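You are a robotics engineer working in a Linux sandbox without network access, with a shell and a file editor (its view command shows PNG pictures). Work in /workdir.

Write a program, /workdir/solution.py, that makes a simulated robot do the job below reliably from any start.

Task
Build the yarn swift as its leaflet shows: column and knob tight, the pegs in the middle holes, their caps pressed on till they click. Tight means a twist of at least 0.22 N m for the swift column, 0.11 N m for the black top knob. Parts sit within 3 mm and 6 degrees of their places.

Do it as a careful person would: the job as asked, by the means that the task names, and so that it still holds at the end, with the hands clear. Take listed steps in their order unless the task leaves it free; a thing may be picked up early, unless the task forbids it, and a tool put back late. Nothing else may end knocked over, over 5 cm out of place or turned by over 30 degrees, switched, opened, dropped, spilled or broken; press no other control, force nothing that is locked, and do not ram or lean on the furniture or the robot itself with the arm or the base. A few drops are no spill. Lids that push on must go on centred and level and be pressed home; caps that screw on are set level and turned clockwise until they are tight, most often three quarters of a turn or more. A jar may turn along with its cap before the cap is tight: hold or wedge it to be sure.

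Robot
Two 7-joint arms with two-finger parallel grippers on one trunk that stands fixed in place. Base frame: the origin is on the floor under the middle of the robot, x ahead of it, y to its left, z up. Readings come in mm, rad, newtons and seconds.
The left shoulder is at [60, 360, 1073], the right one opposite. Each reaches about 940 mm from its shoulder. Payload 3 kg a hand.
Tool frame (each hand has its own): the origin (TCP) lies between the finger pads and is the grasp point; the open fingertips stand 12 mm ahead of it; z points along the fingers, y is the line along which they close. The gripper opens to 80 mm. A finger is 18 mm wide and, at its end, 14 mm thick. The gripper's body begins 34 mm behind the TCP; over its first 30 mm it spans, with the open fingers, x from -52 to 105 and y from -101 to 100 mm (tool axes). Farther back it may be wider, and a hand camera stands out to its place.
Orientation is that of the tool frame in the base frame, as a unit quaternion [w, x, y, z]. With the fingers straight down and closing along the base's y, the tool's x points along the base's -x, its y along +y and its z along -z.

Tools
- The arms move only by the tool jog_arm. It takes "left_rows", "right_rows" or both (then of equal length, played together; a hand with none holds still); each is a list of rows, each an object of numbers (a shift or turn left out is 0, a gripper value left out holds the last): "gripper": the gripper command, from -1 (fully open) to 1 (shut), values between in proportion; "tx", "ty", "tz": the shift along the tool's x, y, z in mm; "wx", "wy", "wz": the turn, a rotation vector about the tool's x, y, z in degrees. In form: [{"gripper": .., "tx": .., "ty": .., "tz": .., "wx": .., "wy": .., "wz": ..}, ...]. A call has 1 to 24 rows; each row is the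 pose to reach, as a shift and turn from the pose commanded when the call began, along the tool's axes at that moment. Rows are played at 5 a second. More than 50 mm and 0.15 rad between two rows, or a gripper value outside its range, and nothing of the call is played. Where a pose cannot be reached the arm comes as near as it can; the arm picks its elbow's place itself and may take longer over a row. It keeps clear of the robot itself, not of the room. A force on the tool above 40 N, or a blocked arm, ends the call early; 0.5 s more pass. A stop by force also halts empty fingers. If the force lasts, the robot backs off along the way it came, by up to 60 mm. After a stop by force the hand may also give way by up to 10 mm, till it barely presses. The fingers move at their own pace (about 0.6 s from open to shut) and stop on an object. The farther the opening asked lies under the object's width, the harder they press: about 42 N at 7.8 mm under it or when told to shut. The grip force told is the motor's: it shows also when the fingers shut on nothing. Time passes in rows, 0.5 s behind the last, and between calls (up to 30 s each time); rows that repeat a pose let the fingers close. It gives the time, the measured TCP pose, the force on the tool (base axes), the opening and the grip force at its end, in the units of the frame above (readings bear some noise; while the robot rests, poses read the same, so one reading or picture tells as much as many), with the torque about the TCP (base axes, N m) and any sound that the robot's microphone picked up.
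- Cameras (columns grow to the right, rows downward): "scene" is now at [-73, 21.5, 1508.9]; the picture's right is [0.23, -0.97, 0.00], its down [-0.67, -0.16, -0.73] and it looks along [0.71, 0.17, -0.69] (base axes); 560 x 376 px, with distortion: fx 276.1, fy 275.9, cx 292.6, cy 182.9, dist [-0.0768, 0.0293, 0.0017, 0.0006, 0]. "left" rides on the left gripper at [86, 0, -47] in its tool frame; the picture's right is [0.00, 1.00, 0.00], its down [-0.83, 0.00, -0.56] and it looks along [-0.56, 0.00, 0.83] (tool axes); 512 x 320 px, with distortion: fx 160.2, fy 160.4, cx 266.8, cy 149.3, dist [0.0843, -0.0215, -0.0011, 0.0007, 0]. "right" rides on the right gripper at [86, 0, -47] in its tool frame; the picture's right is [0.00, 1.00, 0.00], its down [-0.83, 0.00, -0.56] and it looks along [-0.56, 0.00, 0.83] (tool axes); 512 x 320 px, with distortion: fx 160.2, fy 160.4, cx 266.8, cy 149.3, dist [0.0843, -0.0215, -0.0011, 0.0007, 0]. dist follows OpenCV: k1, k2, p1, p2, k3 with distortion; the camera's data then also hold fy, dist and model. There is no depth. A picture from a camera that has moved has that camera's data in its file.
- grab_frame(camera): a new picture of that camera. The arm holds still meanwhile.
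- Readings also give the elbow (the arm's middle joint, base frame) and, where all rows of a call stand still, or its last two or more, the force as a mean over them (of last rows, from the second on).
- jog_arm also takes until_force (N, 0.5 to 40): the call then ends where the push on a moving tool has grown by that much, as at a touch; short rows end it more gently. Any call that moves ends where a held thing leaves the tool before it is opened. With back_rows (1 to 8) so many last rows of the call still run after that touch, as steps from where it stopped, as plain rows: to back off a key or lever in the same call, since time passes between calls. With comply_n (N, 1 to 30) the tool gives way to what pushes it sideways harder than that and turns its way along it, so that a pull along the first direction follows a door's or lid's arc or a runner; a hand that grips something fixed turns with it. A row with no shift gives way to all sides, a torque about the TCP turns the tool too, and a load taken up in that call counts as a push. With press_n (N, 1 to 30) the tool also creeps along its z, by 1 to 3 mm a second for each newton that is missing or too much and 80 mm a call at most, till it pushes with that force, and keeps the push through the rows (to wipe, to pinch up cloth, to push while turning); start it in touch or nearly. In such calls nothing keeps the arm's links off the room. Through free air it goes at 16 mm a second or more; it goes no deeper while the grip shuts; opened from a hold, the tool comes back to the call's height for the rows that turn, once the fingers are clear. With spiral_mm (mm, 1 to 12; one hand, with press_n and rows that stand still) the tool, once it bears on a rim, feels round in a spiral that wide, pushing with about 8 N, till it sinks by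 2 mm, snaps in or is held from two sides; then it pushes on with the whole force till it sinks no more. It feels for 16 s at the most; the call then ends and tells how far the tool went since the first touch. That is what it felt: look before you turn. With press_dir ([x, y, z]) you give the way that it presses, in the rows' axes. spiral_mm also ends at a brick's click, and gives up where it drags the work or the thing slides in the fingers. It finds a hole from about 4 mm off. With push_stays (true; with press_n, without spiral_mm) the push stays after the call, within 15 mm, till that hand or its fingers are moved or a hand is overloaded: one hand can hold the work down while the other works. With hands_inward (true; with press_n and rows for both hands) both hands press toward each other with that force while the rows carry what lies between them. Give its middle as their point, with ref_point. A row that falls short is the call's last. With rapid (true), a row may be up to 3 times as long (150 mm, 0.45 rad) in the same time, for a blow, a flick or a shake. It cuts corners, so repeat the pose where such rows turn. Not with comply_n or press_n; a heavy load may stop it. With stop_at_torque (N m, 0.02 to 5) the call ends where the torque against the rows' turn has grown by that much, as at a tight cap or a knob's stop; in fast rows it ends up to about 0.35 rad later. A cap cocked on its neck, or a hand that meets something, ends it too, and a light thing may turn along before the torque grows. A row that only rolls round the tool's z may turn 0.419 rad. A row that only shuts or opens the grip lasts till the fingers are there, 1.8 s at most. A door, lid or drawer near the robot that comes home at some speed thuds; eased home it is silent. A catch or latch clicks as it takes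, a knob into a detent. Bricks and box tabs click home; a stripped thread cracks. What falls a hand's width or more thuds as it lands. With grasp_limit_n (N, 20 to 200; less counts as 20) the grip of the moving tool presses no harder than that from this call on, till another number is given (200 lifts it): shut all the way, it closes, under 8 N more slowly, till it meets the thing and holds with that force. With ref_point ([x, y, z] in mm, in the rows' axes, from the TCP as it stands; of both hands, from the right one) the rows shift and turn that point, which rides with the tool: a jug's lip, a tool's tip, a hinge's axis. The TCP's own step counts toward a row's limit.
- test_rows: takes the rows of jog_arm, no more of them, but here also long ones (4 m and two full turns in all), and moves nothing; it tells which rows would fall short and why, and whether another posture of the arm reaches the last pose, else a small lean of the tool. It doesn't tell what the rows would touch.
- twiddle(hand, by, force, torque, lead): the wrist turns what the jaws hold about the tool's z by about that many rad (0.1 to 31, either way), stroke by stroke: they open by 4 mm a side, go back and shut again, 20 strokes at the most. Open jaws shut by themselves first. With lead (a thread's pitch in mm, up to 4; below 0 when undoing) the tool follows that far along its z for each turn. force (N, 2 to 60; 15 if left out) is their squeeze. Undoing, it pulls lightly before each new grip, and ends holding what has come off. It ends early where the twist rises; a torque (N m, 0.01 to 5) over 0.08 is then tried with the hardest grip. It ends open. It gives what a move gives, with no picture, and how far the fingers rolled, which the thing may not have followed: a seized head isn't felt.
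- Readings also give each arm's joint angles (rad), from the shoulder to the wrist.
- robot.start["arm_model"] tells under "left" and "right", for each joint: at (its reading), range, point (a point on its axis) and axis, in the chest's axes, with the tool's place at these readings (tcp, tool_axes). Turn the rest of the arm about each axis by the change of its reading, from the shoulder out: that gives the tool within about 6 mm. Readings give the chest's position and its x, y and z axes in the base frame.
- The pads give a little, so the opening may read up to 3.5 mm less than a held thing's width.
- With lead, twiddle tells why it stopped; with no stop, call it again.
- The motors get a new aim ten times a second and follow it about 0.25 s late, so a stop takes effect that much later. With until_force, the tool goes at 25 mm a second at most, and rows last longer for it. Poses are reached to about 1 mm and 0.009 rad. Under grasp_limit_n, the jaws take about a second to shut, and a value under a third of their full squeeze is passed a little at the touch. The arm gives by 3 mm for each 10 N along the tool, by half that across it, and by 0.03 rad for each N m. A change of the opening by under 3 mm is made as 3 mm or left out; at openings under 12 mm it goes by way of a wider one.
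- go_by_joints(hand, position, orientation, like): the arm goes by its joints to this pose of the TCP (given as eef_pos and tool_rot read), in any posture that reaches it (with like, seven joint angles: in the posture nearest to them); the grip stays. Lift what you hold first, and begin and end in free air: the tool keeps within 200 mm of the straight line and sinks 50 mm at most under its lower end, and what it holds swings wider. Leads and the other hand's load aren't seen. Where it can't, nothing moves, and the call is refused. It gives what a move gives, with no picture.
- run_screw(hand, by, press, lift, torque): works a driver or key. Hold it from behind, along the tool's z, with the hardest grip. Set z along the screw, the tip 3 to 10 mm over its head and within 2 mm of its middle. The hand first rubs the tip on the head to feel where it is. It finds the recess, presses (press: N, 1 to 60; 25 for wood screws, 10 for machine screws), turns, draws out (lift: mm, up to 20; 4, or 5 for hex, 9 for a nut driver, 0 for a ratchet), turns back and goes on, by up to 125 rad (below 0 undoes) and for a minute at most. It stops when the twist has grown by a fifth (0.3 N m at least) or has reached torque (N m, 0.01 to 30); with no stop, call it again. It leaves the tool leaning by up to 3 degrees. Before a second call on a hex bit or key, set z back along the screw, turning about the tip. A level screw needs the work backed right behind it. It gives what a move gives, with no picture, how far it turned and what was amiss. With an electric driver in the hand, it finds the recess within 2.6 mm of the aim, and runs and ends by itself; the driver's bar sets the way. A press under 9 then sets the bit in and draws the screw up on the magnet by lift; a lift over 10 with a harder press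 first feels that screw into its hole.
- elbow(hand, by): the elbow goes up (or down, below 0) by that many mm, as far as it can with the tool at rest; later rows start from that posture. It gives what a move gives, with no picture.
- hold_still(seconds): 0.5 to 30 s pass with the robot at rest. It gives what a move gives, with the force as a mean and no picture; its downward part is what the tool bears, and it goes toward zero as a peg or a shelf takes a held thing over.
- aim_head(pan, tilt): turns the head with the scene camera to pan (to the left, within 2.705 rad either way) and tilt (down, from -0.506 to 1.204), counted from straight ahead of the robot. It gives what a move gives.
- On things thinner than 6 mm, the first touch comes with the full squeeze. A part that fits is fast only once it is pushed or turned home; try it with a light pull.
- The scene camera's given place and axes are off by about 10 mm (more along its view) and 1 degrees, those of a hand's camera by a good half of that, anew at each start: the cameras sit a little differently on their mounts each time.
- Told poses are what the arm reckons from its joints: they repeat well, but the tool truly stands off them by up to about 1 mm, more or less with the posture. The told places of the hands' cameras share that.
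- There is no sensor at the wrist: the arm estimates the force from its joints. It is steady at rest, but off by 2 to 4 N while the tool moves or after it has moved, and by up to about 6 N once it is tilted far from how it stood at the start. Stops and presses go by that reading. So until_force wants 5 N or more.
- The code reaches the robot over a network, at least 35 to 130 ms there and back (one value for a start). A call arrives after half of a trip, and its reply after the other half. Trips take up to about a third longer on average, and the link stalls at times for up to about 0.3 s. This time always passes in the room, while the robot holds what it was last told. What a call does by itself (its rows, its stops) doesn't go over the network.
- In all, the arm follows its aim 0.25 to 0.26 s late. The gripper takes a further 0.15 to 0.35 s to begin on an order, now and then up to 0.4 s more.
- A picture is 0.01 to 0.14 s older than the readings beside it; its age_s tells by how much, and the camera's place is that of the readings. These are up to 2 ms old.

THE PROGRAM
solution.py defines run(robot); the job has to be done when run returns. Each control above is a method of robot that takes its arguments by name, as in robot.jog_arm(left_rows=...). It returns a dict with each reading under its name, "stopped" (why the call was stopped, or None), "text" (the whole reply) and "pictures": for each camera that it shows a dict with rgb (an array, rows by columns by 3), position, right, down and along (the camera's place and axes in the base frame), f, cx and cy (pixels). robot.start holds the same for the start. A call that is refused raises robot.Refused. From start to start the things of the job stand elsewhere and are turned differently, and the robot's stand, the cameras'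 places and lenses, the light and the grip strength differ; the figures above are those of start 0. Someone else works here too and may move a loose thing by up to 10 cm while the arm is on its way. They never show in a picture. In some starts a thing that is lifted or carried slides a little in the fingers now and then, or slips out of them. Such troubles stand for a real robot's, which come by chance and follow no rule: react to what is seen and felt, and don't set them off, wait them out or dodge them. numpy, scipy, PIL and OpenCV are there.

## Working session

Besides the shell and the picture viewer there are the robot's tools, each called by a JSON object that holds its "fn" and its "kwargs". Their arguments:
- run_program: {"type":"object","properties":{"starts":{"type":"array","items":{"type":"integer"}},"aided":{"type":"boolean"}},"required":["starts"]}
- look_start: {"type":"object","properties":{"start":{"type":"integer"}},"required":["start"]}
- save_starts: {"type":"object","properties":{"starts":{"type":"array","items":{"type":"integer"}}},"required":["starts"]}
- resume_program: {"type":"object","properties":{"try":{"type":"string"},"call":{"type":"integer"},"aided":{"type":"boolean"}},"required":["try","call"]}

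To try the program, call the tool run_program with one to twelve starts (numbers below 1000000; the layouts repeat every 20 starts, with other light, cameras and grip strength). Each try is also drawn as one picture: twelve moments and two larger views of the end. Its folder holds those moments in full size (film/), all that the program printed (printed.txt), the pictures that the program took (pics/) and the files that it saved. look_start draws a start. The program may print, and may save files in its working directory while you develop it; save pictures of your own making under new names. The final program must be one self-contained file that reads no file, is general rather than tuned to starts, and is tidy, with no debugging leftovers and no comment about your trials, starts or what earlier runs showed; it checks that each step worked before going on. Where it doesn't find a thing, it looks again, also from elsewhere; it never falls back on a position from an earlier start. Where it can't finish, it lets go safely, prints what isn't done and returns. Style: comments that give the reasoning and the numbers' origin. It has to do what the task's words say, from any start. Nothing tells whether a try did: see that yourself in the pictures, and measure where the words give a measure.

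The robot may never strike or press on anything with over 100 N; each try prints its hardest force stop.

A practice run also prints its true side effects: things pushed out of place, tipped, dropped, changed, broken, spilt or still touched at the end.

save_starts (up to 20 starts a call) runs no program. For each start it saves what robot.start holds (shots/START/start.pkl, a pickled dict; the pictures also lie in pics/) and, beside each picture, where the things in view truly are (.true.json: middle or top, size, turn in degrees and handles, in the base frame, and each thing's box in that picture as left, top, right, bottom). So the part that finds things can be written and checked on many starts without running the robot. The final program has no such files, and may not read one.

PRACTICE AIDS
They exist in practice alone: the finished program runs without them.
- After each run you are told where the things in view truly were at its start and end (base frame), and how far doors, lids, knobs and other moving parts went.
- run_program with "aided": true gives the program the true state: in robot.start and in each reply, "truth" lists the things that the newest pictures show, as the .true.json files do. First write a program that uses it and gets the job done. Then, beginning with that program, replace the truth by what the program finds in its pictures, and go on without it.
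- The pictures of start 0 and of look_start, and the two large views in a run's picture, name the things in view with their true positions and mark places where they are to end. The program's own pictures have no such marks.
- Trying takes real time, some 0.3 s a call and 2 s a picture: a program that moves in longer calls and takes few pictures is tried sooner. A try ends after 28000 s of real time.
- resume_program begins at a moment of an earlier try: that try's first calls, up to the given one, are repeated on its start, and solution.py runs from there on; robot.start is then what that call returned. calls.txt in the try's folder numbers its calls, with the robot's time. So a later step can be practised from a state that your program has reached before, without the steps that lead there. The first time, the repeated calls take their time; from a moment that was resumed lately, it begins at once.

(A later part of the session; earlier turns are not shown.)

```bash
cd /workdir && cat src/c_view.py src/d_fit.py src/e_table.py src/f_find.py
```

```text
# ---------------------------------------------------------------------------- pictures

# Nominal seat of a hand's camera in the tool frame (columns: right, down, along).
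_S, _C = math.sin(34.2 * DEG), math.cos(34.2 * DEG)
NOMINAL_MOUNT = pose((85.9, 0, -47.5), np.array([[0, 1, 0], [-_C, 0, -_S], [-_S, 0, _C]]).T)

# Colours against the bench's grey top, as measured on the parts under many lights: the hue (the
# direction of log(G/B), log(R/G) in degrees) with how far a pixel strays from it, and then
# ranges of saturation and log brightness, which differ between lit and shaded faces.
COLOURS = {"white": (35, 0.03, ((-0.04, 0.06), (0.32, 1.0))),
           "black": (35, 0.04, ((-0.1, 0.08), (-3.0, -0.9))),
           "pale": (34, 0.025, ((0.17, 0.45), (0.15, 1.0)), ((0.36, 0.6), (-1.3, 0.2))),
           "orange": (45, 0.04, ((0.55, 0.85), (-1.3, 0.2))),
           "brown": (57, 0.035, ((0.33, 0.62), (-2.2, -0.3))),
           "brass": (20, 0.06, ((0.6, 1.2), (-1.0, 0.4)), ((0.45, 0.8), (0.0, 0.6))),
           "green": (-34, 0.07, ((0.42, 0.8), (-1.5, 0.3)))}


def segments_hit_box(start, ends, low, high, is_round=False):
    """Which segments from one start to many ends pass through an axis-aligned box, or through
    the upright cylinder inside it."""
    step = ends - start + 1e-9
    a, b = (low - start) / step, (high - start) / step
    near, far = np.minimum(a, b).T, np.maximum(a, b).T
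    enter = np.maximum(np.maximum(near[0], near[1]), np.maximum(near[2], 0))
    leave = np.minimum(np.minimum(far[0], far[1]), np.minimum(far[2], 1))
    hit = enter < leave
    if is_round:
        start, step = (start - np.add(low, high) / 2)[:2], step[..., :2]
        nearest = np.clip(-(step @ start) / (step ** 2).sum(-1), enter, leave)
        hit &= np.linalg.norm(start + nearest[..., None] * step, axis=-1) < (high[0] - low[0]) / 2
    return hit


class View:
    """One picture and where it was taken from.  A hand's camera is placed by the tool's pose
    and the hand's calibrated mount, so a better mount corrects older pictures too."""

    def __init__(self, picture, hand=None):
        self.rgb = picture["rgb"].astype(np.float32)
        self.lens = (picture["f"], picture.get("fy", picture["f"]), picture["cx"], picture["cy"])
        self.dist = tuple(picture.get("dist", (0, 0, 0, 0, 0)))
        self.hand, self.tones, self.colours = hand, None, {}
        if hand is None:
            axes = np.array([picture[k] for k in ("right", "down", "along")]).T
            self.camera, self.own = pose(picture["position"], axes), np.zeros(self.rgb.shape[:2])
        else:
            self.tool, self.opening = hand.pose.copy(), hand.opening
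            self.remount()

    def remount(self):
        """Places the camera and masks the gripper's own fingers and palm."""
        self.camera, self.own = self.tool @ self.hand.mount, np.zeros(self.rgb.shape[:2], np.uint8)
        half = self.opening / 2
        pieces = [((-22, 22), (y, y + 25), (-70, -33)) for y in range(0, 100, 25)]
        pieces += [((-10, 10), (half - 0.5, half + 16), (-8, 13)),
                   ((-11, 11), (half + 1, half + 24), (-22, -6)),
                   ((-12, 12), (half, half + 28), (-40, -20))]
        for piece, side in itertools.product(pieces, (1, -1)):
            corners = np.array(list(itertools.product(*piece))) * (1, side, 1)
            uv = self.project(apply(self.tool, corners))[0].round().astype(np.int32)
            cv2.fillConvexPoly(self.own, cv2.convexHull(uv), 1)

    def project(self, points):
        """Pixels of points in the room, and which of them the picture shows."""
        (fx, fy, cx, cy), (k1, k2, p1, p2, k3) = self.lens, self.dist
        q = (points - self.camera[:3, 3]) @ self.camera[:3, :3]
        depth = np.maximum(q[..., 2], 5.0)
        x, y = q[..., 0] / depth, q[..., 1] / depth
        # The lens model folds back beyond about 60 degrees off the axis.
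        r2 = np.minimum(x * x + y * y, 2.9)
        bend = 1 + r2 * (k1 + r2 * (k2 + r2 * k3))
        u = (x * bend + 2 * p1 * x * y + p2 * (r2 + 2 * x * x)) * fx + cx
        v = (y * bend + p1 * (r2 + 2 * y * y) + 2 * p2 * x * y) * fy + cy
        rows, columns = self.own.shape
        shown = (q[..., 2] > 10) & (r2 < 2.9) & (u > 2) & (v > 2) & (u < columns - 3) & (v < rows - 3)
        shown &= self.own[(v * shown).astype(int), (u * shown).astype(int)] == 0
        return np.stack([u, v], -1), shown

    def sample(self, uv, image=None):
        uv = np.clip(uv, -9, 2000).astype(np.float32)
        return cv2.remap(self.rgb if image is None else image, uv[..., 0], uv[..., 1],
                         cv2.INTER_LINEAR, borderMode=cv2.BORDER_REPLICATE)

    def balance(self, bench):
        """Takes the bench's grey top as the reference for exposure and colour cast.  The light
        changes across the bench, so the reference starts as the less reddish half of what shows
        within the top's outline and then follows what is like it from place to place."""
        light = np.log(self.rgb + 8)
        tones = np.stack([light[..., 0] - light[..., 1], light[..., 1] - light[..., 2],
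                          light.mean(-1)], -1)
        points = plane_grid(bench.frame, (10, 490), (10, 660), 18).reshape(-1, 3)
        uv, shown = self.project(points)
        shown &= ~hidden_by(bench.leaflet, self.camera[:3, 3], points, 8.0)
        nodes = np.mgrid[8:tones.shape[1]:16, 8:tones.shape[0]:16].T
        uv = uv[shown] if shown.sum() > 15 else nodes.reshape(-1, 2)
        top = self.sample(uv[None], tones)[0]
        grey = np.median(top[top[:, 0] <= np.percentile(top[:, 0], 45)], 0)
        for places in (uv, uv, uv, nodes.reshape(-1, 2)):
            trust = np.exp(-0.5 * (((top - grey) / (0.04, 0.05, 0.3)) ** 2).sum(-1)) + 1e-5
            weight = trust / (1 + cdist(places, uv, "sqeuclidean") / 30 ** 2) ** 3
            grey = weight @ top / weight.sum(1, keepdims=True)
        grey = grey.reshape(*nodes.shape[:2], 3).astype(np.float32)
        self.tones, self.colours = tones - cv2.resize(grey, tones.shape[1::-1]), {}
        return self

    def likeness(self, colour):
        """How well each pixel fits a colour, from 0 to 1."""
        if colour not in self.colours:
            hue, stray, *faces = COLOURS[colour]
            red, green, light = cv2.split(self.tones)
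            c, s = math.cos(hue * DEG), math.sin(hue * DEG)
            saturation, aside = c * green + s * red, c * red - s * green
            off = np.min([np.hypot((saturation - saturation.clip(*strong)) / 0.04,
                                   (light - light.clip(*bright)) / 0.08)
                          for strong, bright in faces], 0)
            self.colours[colour] = np.clip((4 - np.hypot(off, aside / stray)) / 3, 0, 1)
        return self.colours[colour]

    def rectify(self, points, image=None):
        """The picture resampled at a grid of points, and where that is valid."""
        uv, shown = self.project(points)
        return self.sample(uv, image), shown


def plane_grid(frame, x_range, y_range, step, height=0.0):
    """Points on a level plane of a frame; rows follow its x and columns its y."""
    x, y = np.meshgrid(np.arange(*x_range, step), np.arange(*y_range, step), indexing="ij")
    return apply(frame, np.stack([x, y, np.full_like(x, height, float)], -1))


# ---------------------------------------------------------------------------- fitting shapes

def hidden_by(thing, eye, points, grow):
    """Which points a thing, grown by so much, hides from the eye."""
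    into = inv(thing.pose)
    eye, points = apply(into, eye), apply(into, points)
    hidden = np.zeros(len(points), bool)
    length, width, height = thing.kind.size
    near = segments_hit_box(eye, points, (-length / 2 - grow, -width / 2 - grow, -grow),
                            (length / 2 + grow, width / 2 + grow, height + 12 + grow))
    if near.any():
        for low, high, is_round in thing.kind.shape.solids:
            hidden[near] |= segments_hit_box(eye, points[near], np.subtract(low, grow),
                                             np.add(high, grow), is_round)
    return hidden


def may_hide(scene, eye, thing):
    """The other things that come near enough to the line of sight to hide some of a thing."""
    others = [t for t in scene if t is not thing]
    centres = np.array([t.place + t.pose[:3, 2] * t.kind.size[2] / 2 for t in [thing, *others]]) - eye
    radii = np.array([math.hypot(*t.kind.size) / 2 for t in [thing, *others]])
    along = np.clip(centres @ centres[0] / (centres[0] @ centres[0]), 0, 1)
    near = np.linalg.norm(centres - along[:, None] * centres[0], axis=1) < radii + radii[0]
    return itertools.compress(others, near[1:])


class Outline:
    """The edge samples of a thing that should show in a view: where they are in the room and
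    in the picture, and which way is out of the thing there."""

    def __init__(self, view, thing, scene):
        shape, eye, turn = thing.kind.shape, view.camera[:3, 3], thing.pose[:3, :3].T
        sight = unit(apply(inv(thing.pose), eye) - shape.points)
        first, second = dot(sight, shape.first)[:, 0], dot(sight, shape.second)[:, 0]
        index = np.flatnonzero(np.where(shape.marked, first > 0.25, first * second < 0))
        points = apply(thing.pose, shape.points[index])
        out = unit(shape.first + shape.second)[index] @ turn
        uv, keep = view.project(points)
        if keep.any():
            keep &= ~hidden_by(thing, eye, points + 1.3 * out, 0.0)
            for other in may_hide(scene, eye, thing):
                keep &= ~hidden_by(other, eye, points + 2.2 * out, 0.7)
        index, out = index[keep], out[keep]
        self.view, self.colour, self.points, self.uv = view, thing.kind.colour, points[keep], uv[keep]
        self.coloured, self.marked = shape.coloured[index], shape.marked[index]
        # How the picture's point moves with the point in the room, in pixels per mm.
        nearby = view.project(self.points[:, None] + np.eye(3) / 4)[0]
        self.slope = 4 * (nearby - self.uv[:, None]).transpose(0, 2, 1)
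        out[self.marked] = shape.second[index][self.marked] @ turn
        along, out = (np.einsum("nij,nj->ni", self.slope, v)
                      for v in (shape.tangents[index] @ turn, out))
        across = unit(along)[:, ::-1] * (1, -1)
        self.normal = across * np.sign(dot(across, out))

    def profiles(self, steps, image=None):
        """The picture along a short line out through each sample."""
        line = self.uv[:, None] + steps[:, None] * self.normal[:, None]
        along = (self.normal[:, ::-1] * (1, -1))[:, None]
        return sum(self.view.sample(line + k * along, image) for k in (-1, 0, 1)) / 3

    def measure(self, reach):
        """How far out of the drawn outline the picture's edge lies, and a weight for that.
        From afar the edge is where the part's colour ends; near by, it is the steepest change."""
        if reach > 3 and self.colour:
            steps = np.arange(-reach - 3, reach + 3.01, 0.5)
            total = np.cumsum(self.profiles(steps, self.view.likeness(self.colour)), 1)
            change = (2 * total[:, 5:-5] - total[:, :-10] - total[:, 10:]).clip(0) / 5
            steps, faint = steps[5:-5] + 0.25, 0.3
            change *= (self.coloured & ~self.marked)[:, None]
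        else:
            steps = np.arange(-reach - 1, reach + 1.01, 0.25)
            profile = self.profiles(steps)
            change = np.linalg.norm(profile[:, 6:] - profile[:, :-6], axis=2)
            steps, faint = steps[3:-3], 6 + 0.12 * profile.mean((1, 2))
        middle = change[:, 1:-1]
        peak = (middle >= change[:, :-2]) & (middle > change[:, 2:])
        best = (middle * peak * np.exp(-0.5 * (steps[1:-1] / (0.8 * reach)) ** 2)).argmax(1)
        rows = np.arange(len(best))
        a, b, c = (change[rows, best + k] for k in range(3))
        between = np.clip((a - c) / (a - 2 * b + c - 1e-6), -2, 2) * (steps[1] - steps[0]) / 2
        return steps[best + 1] + between, peak[rows, best] * b ** 2 / (b ** 2 + faint ** 2)


def support(views, thing, scene):
    """How well the pictures bear a thing out (0 to 1), and how many pixels of its outline they
    should show: edges where it ends, and its colour just inside them."""
    edges = tint = seen = 0.0
    for view in views:
        outline = Outline(view, thing, scene)
        if len(outline.uv):
            # Near views count more: they show more pixels of it.
            share = view.lens[0] / np.linalg.norm(outline.points - view.camera[:3, 3], axis=1)
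            offset, weight = outline.measure(2)
            inside = outline.profiles(np.array([-1.8]), view.likeness(outline.colour))[:, 0]
            edges += share @ (weight * np.exp(-0.5 * (offset / 0.8) ** 2))
            tint += share @ np.where(outline.coloured, inside, 0.7)
            seen += share.sum()
    return edges * tint / (seen + 4) ** 2, seen


def moved(m, step, frame):
    """A pose after a shift and turn given in some frame."""
    return frame @ pose(step[:3], rot(step[3:])) @ inv(frame) @ m


def levers(outline, frame):
    """Outward motion of the outline's pixels for each shift and turn in a frame."""
    push = np.einsum("ni,nij->nj", outline.normal, outline.slope) @ frame[:3, :3]
    return np.hstack([push, np.cross(apply(inv(frame), outline.points), push)])


def adjust(views, groups, scene, play, hand=None, reaches=(3, 2, 2, 1.5)):
    """Moves rigid groups of things till their outlines lie on the pictures' edges.  `play` is
    how far each may be off, as three shifts and three turns in its first thing's frame.  With
    a hand, its camera's mount is fitted as well.  Returns what doubt is left, in that form."""
    mount_play = np.array([6, 6, 6, DEG, DEG, DEG]) * (hand is not None)
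    # The last unknown is how much blur fattens every outline, in pixels.
    scale = np.concatenate([*[play] * len(groups), mount_play, [0.15]])
    total = np.zeros(len(scale))
    for reach in reaches:
        rows, offsets, weights = [np.zeros((0, len(scale)))], [[]], [[]]
        for view, (k, group) in itertools.product(views, enumerate(groups)):
            for thing in group:
                outline = Outline(view, thing, scene)
                if len(outline.uv):
                    row = np.zeros((len(outline.uv), len(scale)))
                    row[:, 6 * k:6 * k + 6] = levers(outline, group[0].pose)
                    row[:, -7:-1] = -levers(outline, view.camera) * (view.hand is hand)
                    row[:, -1] = 1
                    offset, weight = outline.measure(reach)
                    rows.append(row * scale)
                    offsets.append(offset)
                    weights.append(weight)
        rows, offsets, weights = map(np.concatenate, (rows, offsets, weights))
        total[-1], step = 0, np.zeros(len(scale))
        for spread in (reach, reach / 2, reach / 4, reach / 4):
            # Edges scatter by about 0.2 px, but neighbours err alike: 0.5 px allows for that.
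            weight = weights / (1 + ((offsets - rows @ step) / spread) ** 2) ** 2 / 0.5 ** 2
            normal = (rows.T * weight) @ rows + np.eye(len(scale))
            step = np.linalg.solve(normal, rows.T @ (weight * offsets) - total)
        total += step
        step *= scale
        for k, group in enumerate(groups):
            frame = group[0].pose
            for thing in group:
                thing.pose = moved(thing.pose, step[6 * k:6 * k + 6], frame)
        if hand is not None:
            hand.mount = moved(hand.mount, step[-7:-1], hand.mount)
            for view in views:
                view.remount()
    return (np.sqrt(np.diag(np.linalg.inv(normal))) * scale)[:6]


# ---------------------------------------------------------------------------- finding the bench

def bench_candidates(views, count=3):
    """Likeliest poses of the bench, with their scores.  The pictures are flattened onto the
    top's plane, where its front and side edges and the leaflet's foot form a known figure
    round a plain grey field with some reddish wood in it."""
    step, half = 5.0, 900.0
    centre = np.array([700.0, 100.0])
    grid = plane_grid(flat(*centre), (-half, half), (-half, half), step)
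    size = grid.shape[0]
    fields, cover = np.zeros((size, size, 6), np.float32), np.zeros((size, size), np.float32)
    for view in views:
        image, valid = view.rectify(grid, cv2.GaussianBlur(np.log(view.rgb + 12), (0, 0), 0.7))
        valid = cv2.erode(valid.astype(np.uint8), np.ones((3, 3))).astype(np.float32)
        gx, gy = (cv2.Sobel(image, cv2.CV_32F, *d).mean(-1) / 8 for d in ((0, 1), (1, 0)))
        # Faint and strong edges count nearly alike: the light varies a great deal.
        power = gx * gx + gy * gy + 0.025 ** 2
        grey = np.exp(-(np.ptp(image, axis=-1) / 0.35) ** 2) * 0.025 ** 2 / power
        red = image[..., 0] - image[..., 1]
        wood = np.clip((red - np.median(red[valid > 0]) - 0.15) / 0.1, 0, 1)
        layers = [(gx * gx - gy * gy) / power, 2 * gx * gy / power,
                  gx / np.sqrt(power + 0.06 ** 2), gy / np.sqrt(power + 0.06 ** 2), grey, wood]
        fields += np.stack(layers, -1) * valid[..., None]
        cover += valid
    fields /= np.maximum(cover, 1.5)[..., None]

    def mean_over(image, x_range, y_range):
        """For each place of the bench's corner, the mean over a box of the bench's frame."""
        (x0, x1), (y0, y1) = ([int(round(v / step)) for v in r] for r in (x_range, y_range))
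        mean = cv2.blur(image, (y1 - y0 + 1, x1 - x0 + 1), anchor=(0, 0),
                        borderType=cv2.BORDER_CONSTANT)
        return np.roll(mean, (-x0, -y0), (0, 1))

    found = []
    for yaw in np.arange(-70, 70.1, 1.5) * DEG:
        c, s = math.cos(yaw), math.sin(yaw)
        middle = size / 2
        warp = np.array([[c, s, middle * (1 - c - s)], [-s, c, middle * (1 - c + s)]])
        f = [cv2.warpAffine(fields[..., k], warp, (size, size), flags=cv2.WARP_INVERSE_MAP
                            | cv2.INTER_LINEAR) for k in range(6)]
        across = f[0] * math.cos(2 * yaw) + f[1] * math.sin(2 * yaw)
        front, side = (cv2.blur(m, (3, 3)) for m in (across, -across))
        foot = cv2.blur(f[2] * c + f[3] * s, (3, 3))
        score = (mean_over(front, (0, 0), (0, TABLE_WIDTH))
                 + 2 * mean_over(foot, (LEAFLET_X, LEAFLET_X), LEAFLET_Y)
                 + mean_over(side, (0, 450), (0, 0))
                 + mean_over(side, (0, 450), (TABLE_WIDTH, TABLE_WIDTH))
                 + mean_over(f[4], (10, LEAFLET_X - 10), (10, TABLE_WIDTH - 10)))
        # The feet and the rack cover about a tenth of the top's right and middle.
        for y_range in ((60, 250), (250, 480)):
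            score += 7 * np.minimum(mean_over(f[5], (60, 300), y_range), 0.07)
        score = score[:-int(TABLE_DEPTH / step), :-int(TABLE_WIDTH / step)]
        i, j = np.unravel_index(score.argmax(), score.shape)
        corner = centre + rot(UP * yaw)[:2, :2] @ (np.array([i, j]) * step - half)
        found.append((float(score[i, j]), flat(*corner, yaw)))
    best = []
    for score, frame in sorted(found, key=lambda item: -item[0]):
        if all(apart(frame, other) > 90 for _, other in best):
            best.append((score, frame))
    return best[:count]


# ---------------------------------------------------------------------------- finding the parts

LYING_FLAT = np.array([6, 6, 0, 0, 0, 4 * DEG])   # the play of a thing on the bench
FROM_AFAR = (8, 5, 3, 2, 1.5)                     # search reaches of a fit, in pixels


def leaflet_on(frame, lean):
    return Thing(LEAFLET, frame @ pose((LEAFLET_X + 1, sum(LEAFLET_Y) / 2, 0), rot((0, lean, 0))))


def footprint(kind, step=6.0):
    """Points all over the ground that a part covers, in its own frame."""
    length, width, _ = kind.size
    x, y = (np.linspace(-s / 2, s / 2, math.ceil(s / step) + 1) for s in (length, width))
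    points = np.array([(a, b, 0.0) for a in x for b in y])
    if not kind.is_bar:
        points *= (width / 2 / np.maximum(np.linalg.norm(points, axis=1), width / 2))[:, None]
    return points


def overlaps(thing, other, depth=3.0):
    """Whether two things would stand in each other by more than that."""
    if abs(thing.place[2] - other.place[2]) > 30:
        return False
    points = apply(inv(other.pose) @ thing.pose, footprint(thing.kind))[:, :2]
    half = np.array(other.kind.size[:2]) / 2 - depth
    if other.kind.is_bar:
        return bool((np.abs(points) < half).all(1).any())
    return bool((np.linalg.norm(points, axis=1) < half[0]).any())


def guesses(views, bench, kind, count):
    """Places where a part's colour stands out in its size and form, once the pictures are
    flattened onto planes through that part."""
    step, start = 3.0, -30.0
    length, width, height = kind.size
    total = cover = 0.0
    for level in {COLUMN: (8, 22, 36), PEG: (35, 55, 75)}.get(kind, [0.8 * height]):
        grid = plane_grid(bench.frame, (start, TABLE_DEPTH + 10), (start, TABLE_WIDTH + 30), step,
                          level)
        for view in views:
            image, valid = view.rectify(grid, view.likeness(kind.colour))
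            valid[valid] = ~hidden_by(bench.leaflet, view.camera[:3, 3], grid[valid], 2.0)
            weight = valid / dot(*[grid - view.camera[:3, 3]] * 2)[..., 0]
            total, cover = total + weight * image, cover + weight
    mean = (total / (cover + 1e-6)).astype(np.float32)
    span = math.ceil((length / 2 + 12) / step)
    x, y = np.mgrid[-span:span + 1, -span:span + 1] * step
    yaws = np.arange(0, 180, 3) * DEG if kind.is_bar else [0.0]
    scores = []
    for yaw in yaws:
        c, s = math.cos(yaw), math.sin(yaw)
        beyond = (np.maximum(np.abs(c * x + s * y) - length / 2, np.abs(c * y - s * x) - width / 2)
                  if kind.is_bar else np.hypot(x, y) - width / 2)
        inner, outer = beyond < -1, (beyond > 2) & (beyond < 11)
        scores.append(cv2.filter2D(mean, -1, inner / inner.sum() - outer / outer.sum()))
    score, yaw = np.max(scores, 0), np.take(yaws, np.argmax(scores, 0))
    score[:, int((TABLE_WIDTH + 12 - start) / step):] = 0    # the neighbour's table
    peaks = np.argwhere((score == cv2.dilate(score, np.ones((9, 9)))) & (score > 0.04))
    found = []
    for peak in sorted(map(tuple, peaks), key=lambda peak: -score[peak]):
        guess = Thing(kind, bench.frame @ flat(*(start + step * np.array(peak)), yaw[peak], 0))
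        if len(found) < count and not any(overlaps(guess, other, 6.0) for other in found):
            found.append(guess)
    return found


def nearest_views(views, thing, count=5):
    shown = [view for view in views if view.project(thing.place[None])[1][0]]
    return sorted(shown, key=lambda view: math.dist(view.camera[:3, 3], thing.place))[:count]


def find(views, bench, kinds, scene):
    """Looks for one part of each listed kind that stands free on the bench.  All guesses are
    fitted and compete, so that a place goes to the kind that explains it best."""
    rated = []
    for kind in dict.fromkeys(kinds):
        for thing in guesses(views, bench, kind, kinds.count(kind) + (3 if kind.is_bar else 7)):
            if not any(overlaps(thing, other, 6.0) for other in scene):
                near = nearest_views(views, thing)
                adjust(near, [[thing]], scene, LYING_FLAT, reaches=FROM_AFAR)
                rated.append((*support(near, thing, scene), thing))
    found, wanted = [], list(kinds)
    for score, seen, thing in sorted(rated, key=lambda item: -item[0]):
        free = not any(overlaps(thing, other) for other in scene + found)
        if thing.kind in wanted and score > 0.25 and seen > 8 and free:
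            wanted.remove(thing.kind)
            found.append(thing)
    return found


def find_rack(views, bench, scene):
    """The rack with its four pegs, or nothing.  The pegs hide much of it, so it is found by
    them: any two neighbours in the row leave three ways to place it."""
    tips = guesses(views, bench, PEG, 14)
    rated = []
    for a, b in itertools.combinations(tips, 2):
        step = b.place - a.place
        if abs(np.linalg.norm(step) - RACK_PITCH) < 7:
            for middle in (a.place + k * step for k in (-0.5, 0.5, 1.5)):
                rack = Thing(RACK, flat(*middle[:2], math.atan2(step[1], step[0])))
                pegs = [Thing(PEG, rack.pose @ pose((x, 0, 6))) for x in RACK_HOLES]
                votes = sum(min(apart(peg.pose, tip.pose) for tip in tips) < 9 for peg in pegs)
                if (not any(overlaps(rack, other) for other in scene)
                        and all(apart(rack.pose, group[0].pose) > 9 for _, group in rated)):
                    rated.append((votes, [rack, *pegs]))
    best, best_score = [], 0.25
    for _, group in sorted(rated, key=lambda item: -item[0])[:4]:
        near = nearest_views(views, group[0], 7)
        adjust(near, [group], scene + group, LYING_FLAT, reaches=FROM_AFAR)
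        score = min(support(near, thing, scene + group)[0] for thing in group[1:])
        if score > best_score:
            best, best_score = group, score
    return best
```

```bash
cd /workdir && cat src/g_arm.py src/h_room.py src/j_survey.py
```

```text
# ---------------------------------------------------------------------------- the arms

DOWN = np.diag([-1.0, 1.0, -1.0])
# From the arm model: shoulder to elbow, elbow to wrist, wrist to the tool's axis, along that
# axis to the TCP, and the angle between the elbow-wrist line and the forearm's own axis.
UPPER_ARM, FOREARM, WRIST_OFFSET, TOOL_LENGTH, FOREARM_KINK = 326.6, 392.8, 88.0, 207.0, 0.211
ROLL_MIDDLE, ROLL_HALF_RANGE = -0.785, 2.862
ROW_TURN, ROW_ROLL = 0.14, 0.40    # just under jog_arm's limits for one row


def tool_pose(position, yaw, tilt=0.0):
    """Fingers down with the camera facing along `yaw`; a positive tilt raises the camera."""
    return pose(position, rot(UP * yaw) @ rot((0, tilt, 0)) @ DOWN)


def yaw_and_lean(m):
    """A tool's orientation as a turn about the vertical and then a lean (rotation vector)."""
    axis = cross(-UP, m[:3, 2])
    lean = unit(axis) * math.atan2(np.linalg.norm(axis), -m[2, 2])
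    level = rot(-lean) @ m[:3, :3]
    return math.atan2(-level[1, 0], -level[0, 0]), lean


@dataclass
class Posture:
    wrist: np.ndarray
    elbow: np.ndarray
    wrist_axis: np.ndarray
    slack: np.ndarray    # how far the arm is from being stretched
    bend: np.ndarray
    roll: np.ndarray     # from the middle of the last joint's range

    def possible(self, slack):
        return ((self.slack > slack) & (self.slack < 480) & (self.bend > -0.4) & (self.bend < 2.8)
                & (np.abs(self.roll) < ROLL_HALF_RANGE - 0.2))


class Hand:
    """One arm: what it can reach, its readings and its elementary moves."""

    def __init__(self, robot, name):
        self.robot, self.name = robot, name
        self.side = 1 if name == "left" else -1
        self.shoulder = np.array([60.0, 360.0 * self.side, 1073.0])
        self.mount = NOMINAL_MOUNT.copy()
        self.read(robot.start)
        self.aim = self.pose.copy()    # the commanded pose, from which jog_arm's rows count

    def posture(self, poses):
        """Wrist and elbow places, the wrist's axis, its bend and the last joint's roll, with
        the elbow up."""
        x, z = poses[..., :3, 0], poses[..., :3, 2]
        flange = poses[..., :3, 3] - TOOL_LENGTH * z - self.shoulder
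        offset = in_plane = unit(cross(z, cross(UP, unit(flange * (1, 1, 0)))))
        for _ in range(3):
            wrist = flange - WRIST_OFFSET * offset
            span, along = np.linalg.norm(wrist, axis=-1, keepdims=True), unit(wrist)
            up = unit(UP - along[..., 2:] * along)
            angle = np.arccos(np.clip((FOREARM ** 2 + span ** 2 - UPPER_ARM ** 2)
                                      / (2 * FOREARM * span), -1, 1))
            axis = np.cos(angle + FOREARM_KINK) * along - np.sin(angle + FOREARM_KINK) * up
            across = axis - dot(axis, z) * z
            sign = np.where(dot(across, in_plane) < 0, -1, 1)
            offset = unit(sign * across + 0.1 * in_plane)
        elbow = wrist - FOREARM * (np.cos(angle) * along - np.sin(angle) * up)
        bend = sign * np.arccos(np.clip(dot(axis, z), -1, 1))
        roll = self.side * np.arctan2(dot(cross(offset, x), z), -dot(offset, x))
        return Posture(wrist + self.shoulder, elbow + self.shoulder, cross(offset, z),
                       UPPER_ARM + FOREARM - span[..., 0], bend[..., 0],
                       wrap(roll[..., 0] - ROLL_MIDDLE))

    def reaches(self, poses, slack=0.0):
        return self.posture(poses).possible(slack)

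    def bearing(self, point):
        return math.atan2(point[1] - self.shoulder[1], point[0] - self.shoulder[0])

    def between(self, start, end, step, step_turn=ROW_TURN):
        """Poses along a straight move that eases in and out.  The hand turns the way round
        that its last joint allows."""
        (yaw, lean), (end_yaw, end_lean) = yaw_and_lean(start), yaw_and_lean(end)
        rolls = self.posture(np.array([start, end])).roll
        expected = (self.side * (rolls[1] - rolls[0])
                    + wrap(self.bearing(end[:3, 3]) - self.bearing(start[:3, 3])))
        turn = expected + wrap(end_yaw - yaw - expected)
        shift = end[:3, 3] - start[:3, 3]
        rows = max(np.linalg.norm(shift) / step,
                   math.hypot(turn, np.linalg.norm(end_lean - lean)) / step_turn)
        steps = [1.0] if rows <= 0.5 else [0.5] + [1.0] * math.ceil(rows - 1) + [0.5]
        return [pose(start[:3, 3] + f * shift,
                     rot(lean + f * (end_lean - lean)) @ rot(UP * (yaw + f * turn)) @ DOWN)
                for f in np.cumsum(steps) / sum(steps)]

    def read(self, reply):
        w, *xyz = reply[self.name + "_tool_rot"]
        self.pose = pose(reply[self.name + "_eef_pos"], Rotation.from_quat([*xyz, w]).as_matrix())
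        self.opening = reply[self.name + "_opening"]
        self.force = np.array(reply[self.name + "_ft_force"], float)
        self.twist = reply[self.name + "_wrist_torque"][2]
        self.elbow = np.array(reply[self.name + "_elbow"], float)
        self.stopped, self.text = reply["stopped"], reply["text"]

    def send(self, rows, **options):
        self.read(self.robot.jog_arm(**{self.name + "_rows": rows}, **options))

    def play(self, poses, width=None, **options):
        """Goes through the poses; False if the robot stopped on the way."""
        while poses:
            # 21 rows keep the turn of one call under half a revolution.
            batch, poses = poses[:21], poses[21:]
            rows = []
            for step in inv(self.aim) @ np.array(batch):
                values = [*step[:3, 3], *rotvec(step) / DEG]
                rows.append(dict(zip(("tx", "ty", "tz", "wx", "wy", "wz"), map(float, values))))
            if width is not None:
                rows[0]["gripper"] = 1 - width / 40
            self.send(rows, **options)
            self.aim = self.pose.copy() if self.stopped else batch[-1]
            if self.stopped:
                return False
        return True

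    def error(self, goal):
        """Distance from a pose, with a degree counted as a millimetre."""
        off = inv(goal) @ self.pose
        return max(np.linalg.norm(off[:3, 3]), np.linalg.norm(rotvec(off)) / DEG)

    def move(self, *goals, step=40.0, width=None, **options):
        """A move through free air by straight legs; raises Trouble if it doesn't get there."""
        poses = []
        for start, end in zip((self.aim, *goals), goals):
            # The arm lags behind its aim; a row's rest at each corner keeps it from cutting across.
            if not np.allclose(start, end, atol=1e-3) or not poses:
                poses += poses[-1:] + self.between(start, end, step)
        for _ in range(3):
            if not self.play(poses, width, **options):
                raise Trouble(f"the {self.name} hand was stopped: {self.stopped}")
            if self.error(goals[-1]) < 2.0:
                # The arm rests within half a millimetre of its aim, either way, so leaning the
                # reckoned aim toward the readings averages both the scatter and the drift out.
                off = inv(self.aim) @ self.pose
                self.aim = self.aim @ pose(0.3 * off[:3, 3], rot(0.3 * rotvec(off)))
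                return
            self.aim = self.pose.copy()
            poses = self.between(self.aim, goals[-1], min(step, 15.0))
            poses.append(poses[-1])
        raise Trouble(f"the {self.name} hand fell short by {self.error(goals[-1]):.0f} mm")

    def roll(self, angle, advance=0.0, row=ROW_ROLL, **options):
        """Turns about the tool's axis (clockwise from above) and advances along it."""
        count = math.ceil(abs(angle) / row)
        self.send([{"wz": angle / DEG * k / count, "tz": advance * k / count}
                   for k in range(1, count + 1)], **options)
        self.aim = self.aim @ pose((0, 0, advance), rot(UP * angle))
        if self.stopped or "press_n" in options:
            self.aim = self.pose.copy()

    def grip(self, width=0.0, limit=200.0):
        self.send([{"gripper": 1 - width / 40}], grasp_limit_n=limit)

    def look(self):
        return View(self.robot.grab_frame(camera=self.name)["pictures"][self.name], self)


# ---------------------------------------------------------------------------- keeping clear

def box_points(xs, ys, zs):
    return np.array(list(itertools.product(xs, ys, zs)), float)


# Points on the gripper in the tool's frame: palm, its far corners, the plug on one side, and
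# the camera with its bracket on the other.  The wrist and forearm are taken as balls.
BODY_POINTS = np.vstack([box_points((-21, -7, 7, 21), np.linspace(-101, 101, 17), (-34,)),
                         box_points((-24, 24), np.linspace(-101, 101, 13), (-70, -105)),
                         box_points((-30, 30), (60, 93), (-145,)),
                         box_points((-53, -38), (-16, 0, 16), (-45, -77)),
                         box_points((36, 52), (-12, 0, 12), (-55,)),
                         box_points((66, 80, 95, 110), (-15, 0, 15), (-31, -68))])
FINGER_GAP, BODY_GAP, BALL = 1.5, 5.0, 53.0    # the least that is kept; a ball's radius is 50
CELL, MAP_X, MAP_Y = 2.5, (-250.0, 600.0), (-350.0, 950.0)


@functools.lru_cache
def finger_points(opening):
    half = opening / 2
    one = np.vstack([box_points((-9, -3, 3, 9), (half, half + 7, half + 14), (12,)),
                     box_points((-10, 0, 10), (half, half + 16), (0, -8)),
                     box_points((-11, 0, 11), (half + 22,), (-16,)),
                     box_points((-11, 0, 11), (half + 27,), (-26,))])
    return np.vstack([one, one * (1, -1, 1)])


class Bench:
    """The bench with what stands fixed round it, as height maps for fingers, body and balls:
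    each obstacle is widened by the gap to be kept, plus a margin."""

    def __init__(self, frame, leaflet, margin):
        self.frame, self.leaflet, self.margin = frame, leaflet, margin
        grid = plane_grid(np.eye(4), MAP_X, MAP_Y, CELL)
        x, y = grid[..., 0], grid[..., 1]
        sheet = inv(frame) @ leaflet.pose
        back, aside, _ = np.moveaxis(apply(inv(flat(*sheet[:2, 3], yaw_of(sheet), 0)), grid), -1, 0)
        slope = 1 / math.tan(max(tilt_of(sheet) - DEG, DEG))
        self.maps = []
        for gap, above in ((FINGER_GAP, 0), (BODY_GAP, 0), (BALL, BALL)):
            gap += 2 * margin
            height = np.zeros(x.shape, np.float32)
            # The next table holds another kit, up to 115 high, and its own leaflet.
            height[y > TABLE_WIDTH + 22 - gap] = 120
            height[(y > TABLE_WIDTH + 62 - gap) & (x > 300 - gap)] = 330
            under = ((np.abs(aside) < LEAFLET.size[1] / 2 + gap) & (back > -2 - gap)
                     & (back < 85 + gap))
            height[under] = np.minimum((back[under] + 2 + gap) * slope, 310)
            height[x > TABLE_DEPTH + 5 - gap] = 2000    # the wall
            self.maps.append(height + above)
        self.maps = np.array(self.maps)


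@functools.lru_cache(maxsize=200)
def relief(kind, pose_bytes, margin):
    """The three height maps of a part at a pose in the bench's frame, and the window of the
    bench's maps that they belong in."""
    pieces, m = [], np.frombuffer(pose_bytes).reshape(4, 4)
    for low, high, is_round in kind.shape.solids:
        corners = apply(m, box_points(*zip(low, high)))
        upright = is_round and tilt_of(m) < 0.2
        outline = corners.mean(0, keepdims=True) if upright else corners
        pieces.append((corners[:, 2].max(), (outline[:, :2] - (MAP_X[0], MAP_Y[0])) / CELL,
                       upright * (high[0] - low[0]) / 2 + margin))
    spread, pad = np.vstack([outline for _, outline, _ in pieces]), (BALL + margin + 20) / CELL
    size = np.diff([MAP_X, MAP_Y])[:, 0] / CELL
    first = np.clip(spread.min(0) - pad, 0, size - 1).astype(int)
    last = np.clip(spread.max(0) + pad, 1, size).astype(int)
    maps = np.zeros((3, *(last - first)), np.float32)
    # A ball's underside is followed in steps.
    rings = (0, 18, 30, 39, 46, 50, BALL)
    layers = ([(FINGER_GAP, 0)], [(BODY_GAP, 0)],
              [(outer, math.sqrt(BALL ** 2 - inner ** 2)) for inner, outer in zip(rings, rings[1:])])
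    for height, steps in zip(maps, layers):
        grown = [(top + up, outline, (radius + gap) / CELL)
                 for top, outline, radius in pieces for gap, up in steps]
        for top, outline, radius in sorted(grown, key=lambda piece: piece[0]):
            cells = ((outline - first)[:, ::-1] * 16).astype(np.int32)
            if len(cells) == 1:
                cv2.circle(height, cells[0].tolist(), int(radius * 16), top, -1, shift=4)
            else:
                hull = cv2.convexHull(cells)
                cv2.fillConvexPoly(height, hull, top, shift=4)
                cv2.polylines(height, [hull], True, top, max(round(2 * radius), 1), shift=4)
    return maps, (slice(None), *map(slice, first, last))


class Room:
    """The bench with some things on it.  Nothing is taken to overhang, so whatever is clear at
    a pose is also clear all the way up from it."""

    def __init__(self, bench, things):
        self.bench, self.into, self.maps = bench, inv(bench.frame), bench.maps.copy()
        for thing in things:
            maps, window = relief(thing.kind, (self.into @ thing.pose).tobytes(), bench.margin)
            np.maximum(self.maps[window], maps, out=self.maps[window])

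    def headroom(self, points, layer):
        """Least height of each row of points (in the bench's frame) over what is under them."""
        height = self.maps[layer]
        i, j = ((points[..., k] * (1 / CELL) + (0.5 - low / CELL)).astype(np.int32).clip(0, n - 1)
                for k, low, n in zip((0, 1), (MAP_X[0], MAP_Y[0]), height.shape))
        return (points[..., 2] - height.take(i * height.shape[1] + j)).min(-1)

    def riding(self, poses, points, layer):
        """The same for points that ride on each of some poses."""
        m = (self.into @ poses)[:, :3].astype(np.float32)
        spread = m.reshape(-1, 4) @ np.vstack([points.T, np.ones(len(points))]).astype(np.float32)
        return self.headroom(spread.reshape(-1, 3, len(points)).transpose(0, 2, 1), layer)

    def clear(self, hand, poses, opening, slack=3.0, above=0.0, load=None):
        """Which tool poses a hand can take with that much room left under it and under the
        points of its load."""
        arm = hand.posture(poses)
        good = arm.possible(slack)
        # The wrist's housing and the forearm's bridge stand out to the arm's left.
        back = unit(arm.elbow - arm.wrist)
        balls = [arm.wrist + a * arm.wrist_axis + b * back
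                 for a, b in ((-10, 0), (30, 0), (75, 0), (60, 80), (60, 160), (0, 260))]
        balls += [poses[:, :3, 3] - z * poses[:, :3, 2] for z in (160, 210, 260)]
        good &= self.headroom(apply(self.into, np.stack(balls, 1)), 2) > above
        for points, layer, least in ((finger_points(opening), 0, above),
                                     (BODY_POINTS, 1, above + 5), (load, 1, above)):
            if points is not None and good.any():
                good[good] = self.riding(poses[good], points, layer) > least
        return good

    def route(self, hand, goal, opening, load=None):
        """Corners of a way for the hand: up, across as low as is clear, and down.  If the
        leaflet or the arm's reach forbids that, the way bends toward the front of the bench."""
        start = hand.aim
        lowest = max(min(start[2, 3], goal[2, 3]), TABLE_Z + 50)
        front = -self.bench.frame[:3, 0]
        for back, level in itertools.product((0, 50, 100, 160, 240), lowest + np.arange(0, 330, 22)):
            ends = [drawn_in(hand, raised(m, max(level - m[2, 3], 0))) for m in (start, goal)]
            bends = [shifted(m, back * front) for m in ends] if back else []
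            for corners in ([ends[0], *bends, ends[1]], [ends[0], *bends[:1], ends[1]],
                            [ends[0], *bends[1:], ends[1]])[:3 if back else 1]:
                way = [m for a, b in zip(corners, corners[1:]) for m in hand.between(a, b, 12, 0.07)]
                if self.clear(hand, np.array(corners[:1] + way), opening, 2.0, 18.0, load).all():
                    return corners + [goal]
        raise Trouble(f"no clear way for the {hand.name} hand")


def drawn_in(hand, m, slack=5.0):
    """The pose, pulled toward the shoulder as far as it takes to reach it."""
    for _ in range(3):
        short = max(slack - hand.posture(m).slack, 0)
        m = shifted(m, -1.05 * short * heading(hand.bearing(m[:3, 3])))
    return m


# ---------------------------------------------------------------------------- the survey

BARS = [CROSS_FOOT, STUDDED_FOOT, PALE_ARM, DARK_ARM]
SMALL_PARTS = [COLUMN, KNOB, RING, WASHER, CAP, CAP, CAP, CAP]
# Where each hand looks from, in the bench's frame: x, y, height and the camera's heading.
OVERVIEWS = {"left": ((90, 540, 230, 0), (110, 300, 230, 0), (260, 440, 180, 0)),
             "right": ((90, 230, 230, 0), (130, 20, 200, 0), (310, 60, 160, 10 * DEG))}
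MORE_VIEWS = [(x, y, 150, yaw * DEG) for yaw in (0, 80, -80) for x in (270, 120)
              for y in (70, 330, 590)]
UNSEEN = Kind("anything", Shape().bar(TABLE_DEPTH, TABLE_WIDTH, 95), None,
              (TABLE_DEPTH, TABLE_WIDTH, 95), 0, 0)


def parking(hand):
    """Beside the body, clear of the bench, of the other arm and of the head's view."""
    return tool_pose((360, 470 * hand.side, 1040), 0)


class Survey:
    """Finds the bench, calibrates the hands' cameras and finds every part."""

    def __init__(self, robot):
        self.robot = robot
        self.hands = [Hand(robot, name) for name in HANDS]
        self.bench, self.things, self.busy = None, [], None

    def scene(self):
        return [self.bench.leaflet, *self.things]

    def room(self, *left_out):
        return Room(self.bench, [t for t in self.things if t not in left_out])

    def unseen_room(self):
        """The room as it must be taken while any part may stand anywhere."""
        middle = self.bench.frame @ pose((TABLE_DEPTH / 2, TABLE_WIDTH / 2, 0))
        return Room(self.bench, self.things + [Thing(UNSEEN, middle)])

    def look(self, hand):
        return hand.look().balance(self.bench)

    def go(self, hand, goal, room, width=None, load=None, step=45.0):
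        """Takes a hand to a pose, once the other one has made way."""
        if self.busy not in (None, hand):
            self.park(room)
        self.busy = hand
        corners = room.route(hand, goal, max(hand.opening, width or 0), load)
        hand.move(*corners, step=step, width=width)

    def park(self, room):
        if self.busy is not None:
            self.go(self.busy, parking(self.busy), room)
            self.busy = None

    def look_from(self, hand, x, y, height, yaw):
        """A picture from as near to this place as the hand can get; None if it can't."""
        room = self.unseen_room()
        goal = tool_pose(apply(self.bench.frame, (x, y, height)), yaw + yaw_of(self.bench.frame))
        goal = drawn_in(hand, goal, 25.0)
        for back, up in itertools.product((0, 30, 60, 100), (0, 30)):
            m = shifted(goal, up * UP - back * self.bench.frame[:3, 0])
            if room.clear(hand, m[None], 80, above=18.0)[0]:
                self.go(hand, m, room, 80)
                return [self.look(hand)]
        return []

    def find_bench(self):
        views = [View(self.robot.start["pictures"]["scene"])]
        for hand in self.hands:
            views.append(View(self.robot.start["pictures"][hand.name], hand))
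            hand.move(parking(hand), step=45.0)
        views[0] = View(self.robot.grab_frame(camera="scene")["pictures"]["scene"])
        score, frame = bench_candidates(views)[0]
        # Until the cameras are calibrated, the bench may be 30 mm off and the leaflet upright.
        self.bench = Bench(frame, leaflet_on(frame, 3 * DEG), 30.0)
        return score

    def calibrate(self, hand):
        """Fits the camera's mount.  As the wrist turns, a wrong mount makes the bars seem to
        move, and at a wrong height they seem too long or too short."""
        views = [v for place in OVERVIEWS[hand.name] for v in self.look_from(hand, *place)]
        frame, bars = self.bench.frame, []
        for kind in BARS:
            bars += [guess for guess in guesses(views, self.bench, kind, 3)
                     if not any(overlaps(guess, other) for other in bars)][:1]
        groups, scene = [[bar] for bar in bars], self.scene()
        adjust(views, groups, scene, 2 * LYING_FLAT, reaches=(8, 5))
        x, y = (170, 420) if hand.name == "left" else (170, 240)
        bearing = hand.bearing(apply(frame, (x, y, 0))) - yaw_of(frame)
        for turn in (90, 0, -90, -180):
            views += self.look_from(hand, x, y, 130, bearing + hand.side * turn * DEG)
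        adjust(views, groups, scene, 2 * LYING_FLAT, hand, (20, 14, 10, 7, 5, 3))
        return views

    def fit_bench(self, views):
        top, leaflet = Thing(BENCH, self.bench.frame), leaflet_on(self.bench.frame, 11 * DEG)
        scene = [leaflet, *self.things]
        adjust(views, [[top, leaflet]], scene, np.array([20, 20, 0, 0, 0, 3 * DEG]),
               reaches=(12, 8, 5, 3))
        adjust(views, [[leaflet]], scene, np.array([5, 8, 0, 0, 5 * DEG, DEG]),
               reaches=(12, 8, 5, 3, 2))
        adjust(views, [[top]], scene, LYING_FLAT)
        self.bench = Bench(top.pose, leaflet, 3.0)

    def find_parts(self, views):
        """Adds the parts that are still missing; returns the kinds that weren't found."""
        def missing(kinds):
            kinds = list(kinds)
            for thing in self.things:
                if thing.kind in kinds:
                    kinds.remove(thing.kind)
            return kinds

        self.things += find(views, self.bench, missing(BARS), self.scene())
        if missing([RACK]):
            self.things += find_rack(views, self.bench, self.scene())
        self.things += find(views, self.bench, missing(SMALL_PARTS), self.scene())
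        return missing([*BARS, RACK, *SMALL_PARTS])

    def survey(self):
        self.find_bench()
        views = []
        for hand in self.hands:
            views += self.calibrate(hand)
            self.fit_bench(views)
        missing = self.find_parts(views)
        for hand in self.hands:
            own = [view for view in views if view.hand is hand]
            groups = [[t] for t in self.things if t.kind is not RACK]
            adjust(own, groups, self.scene(), LYING_FLAT / 3, hand)
        return views, missing
```

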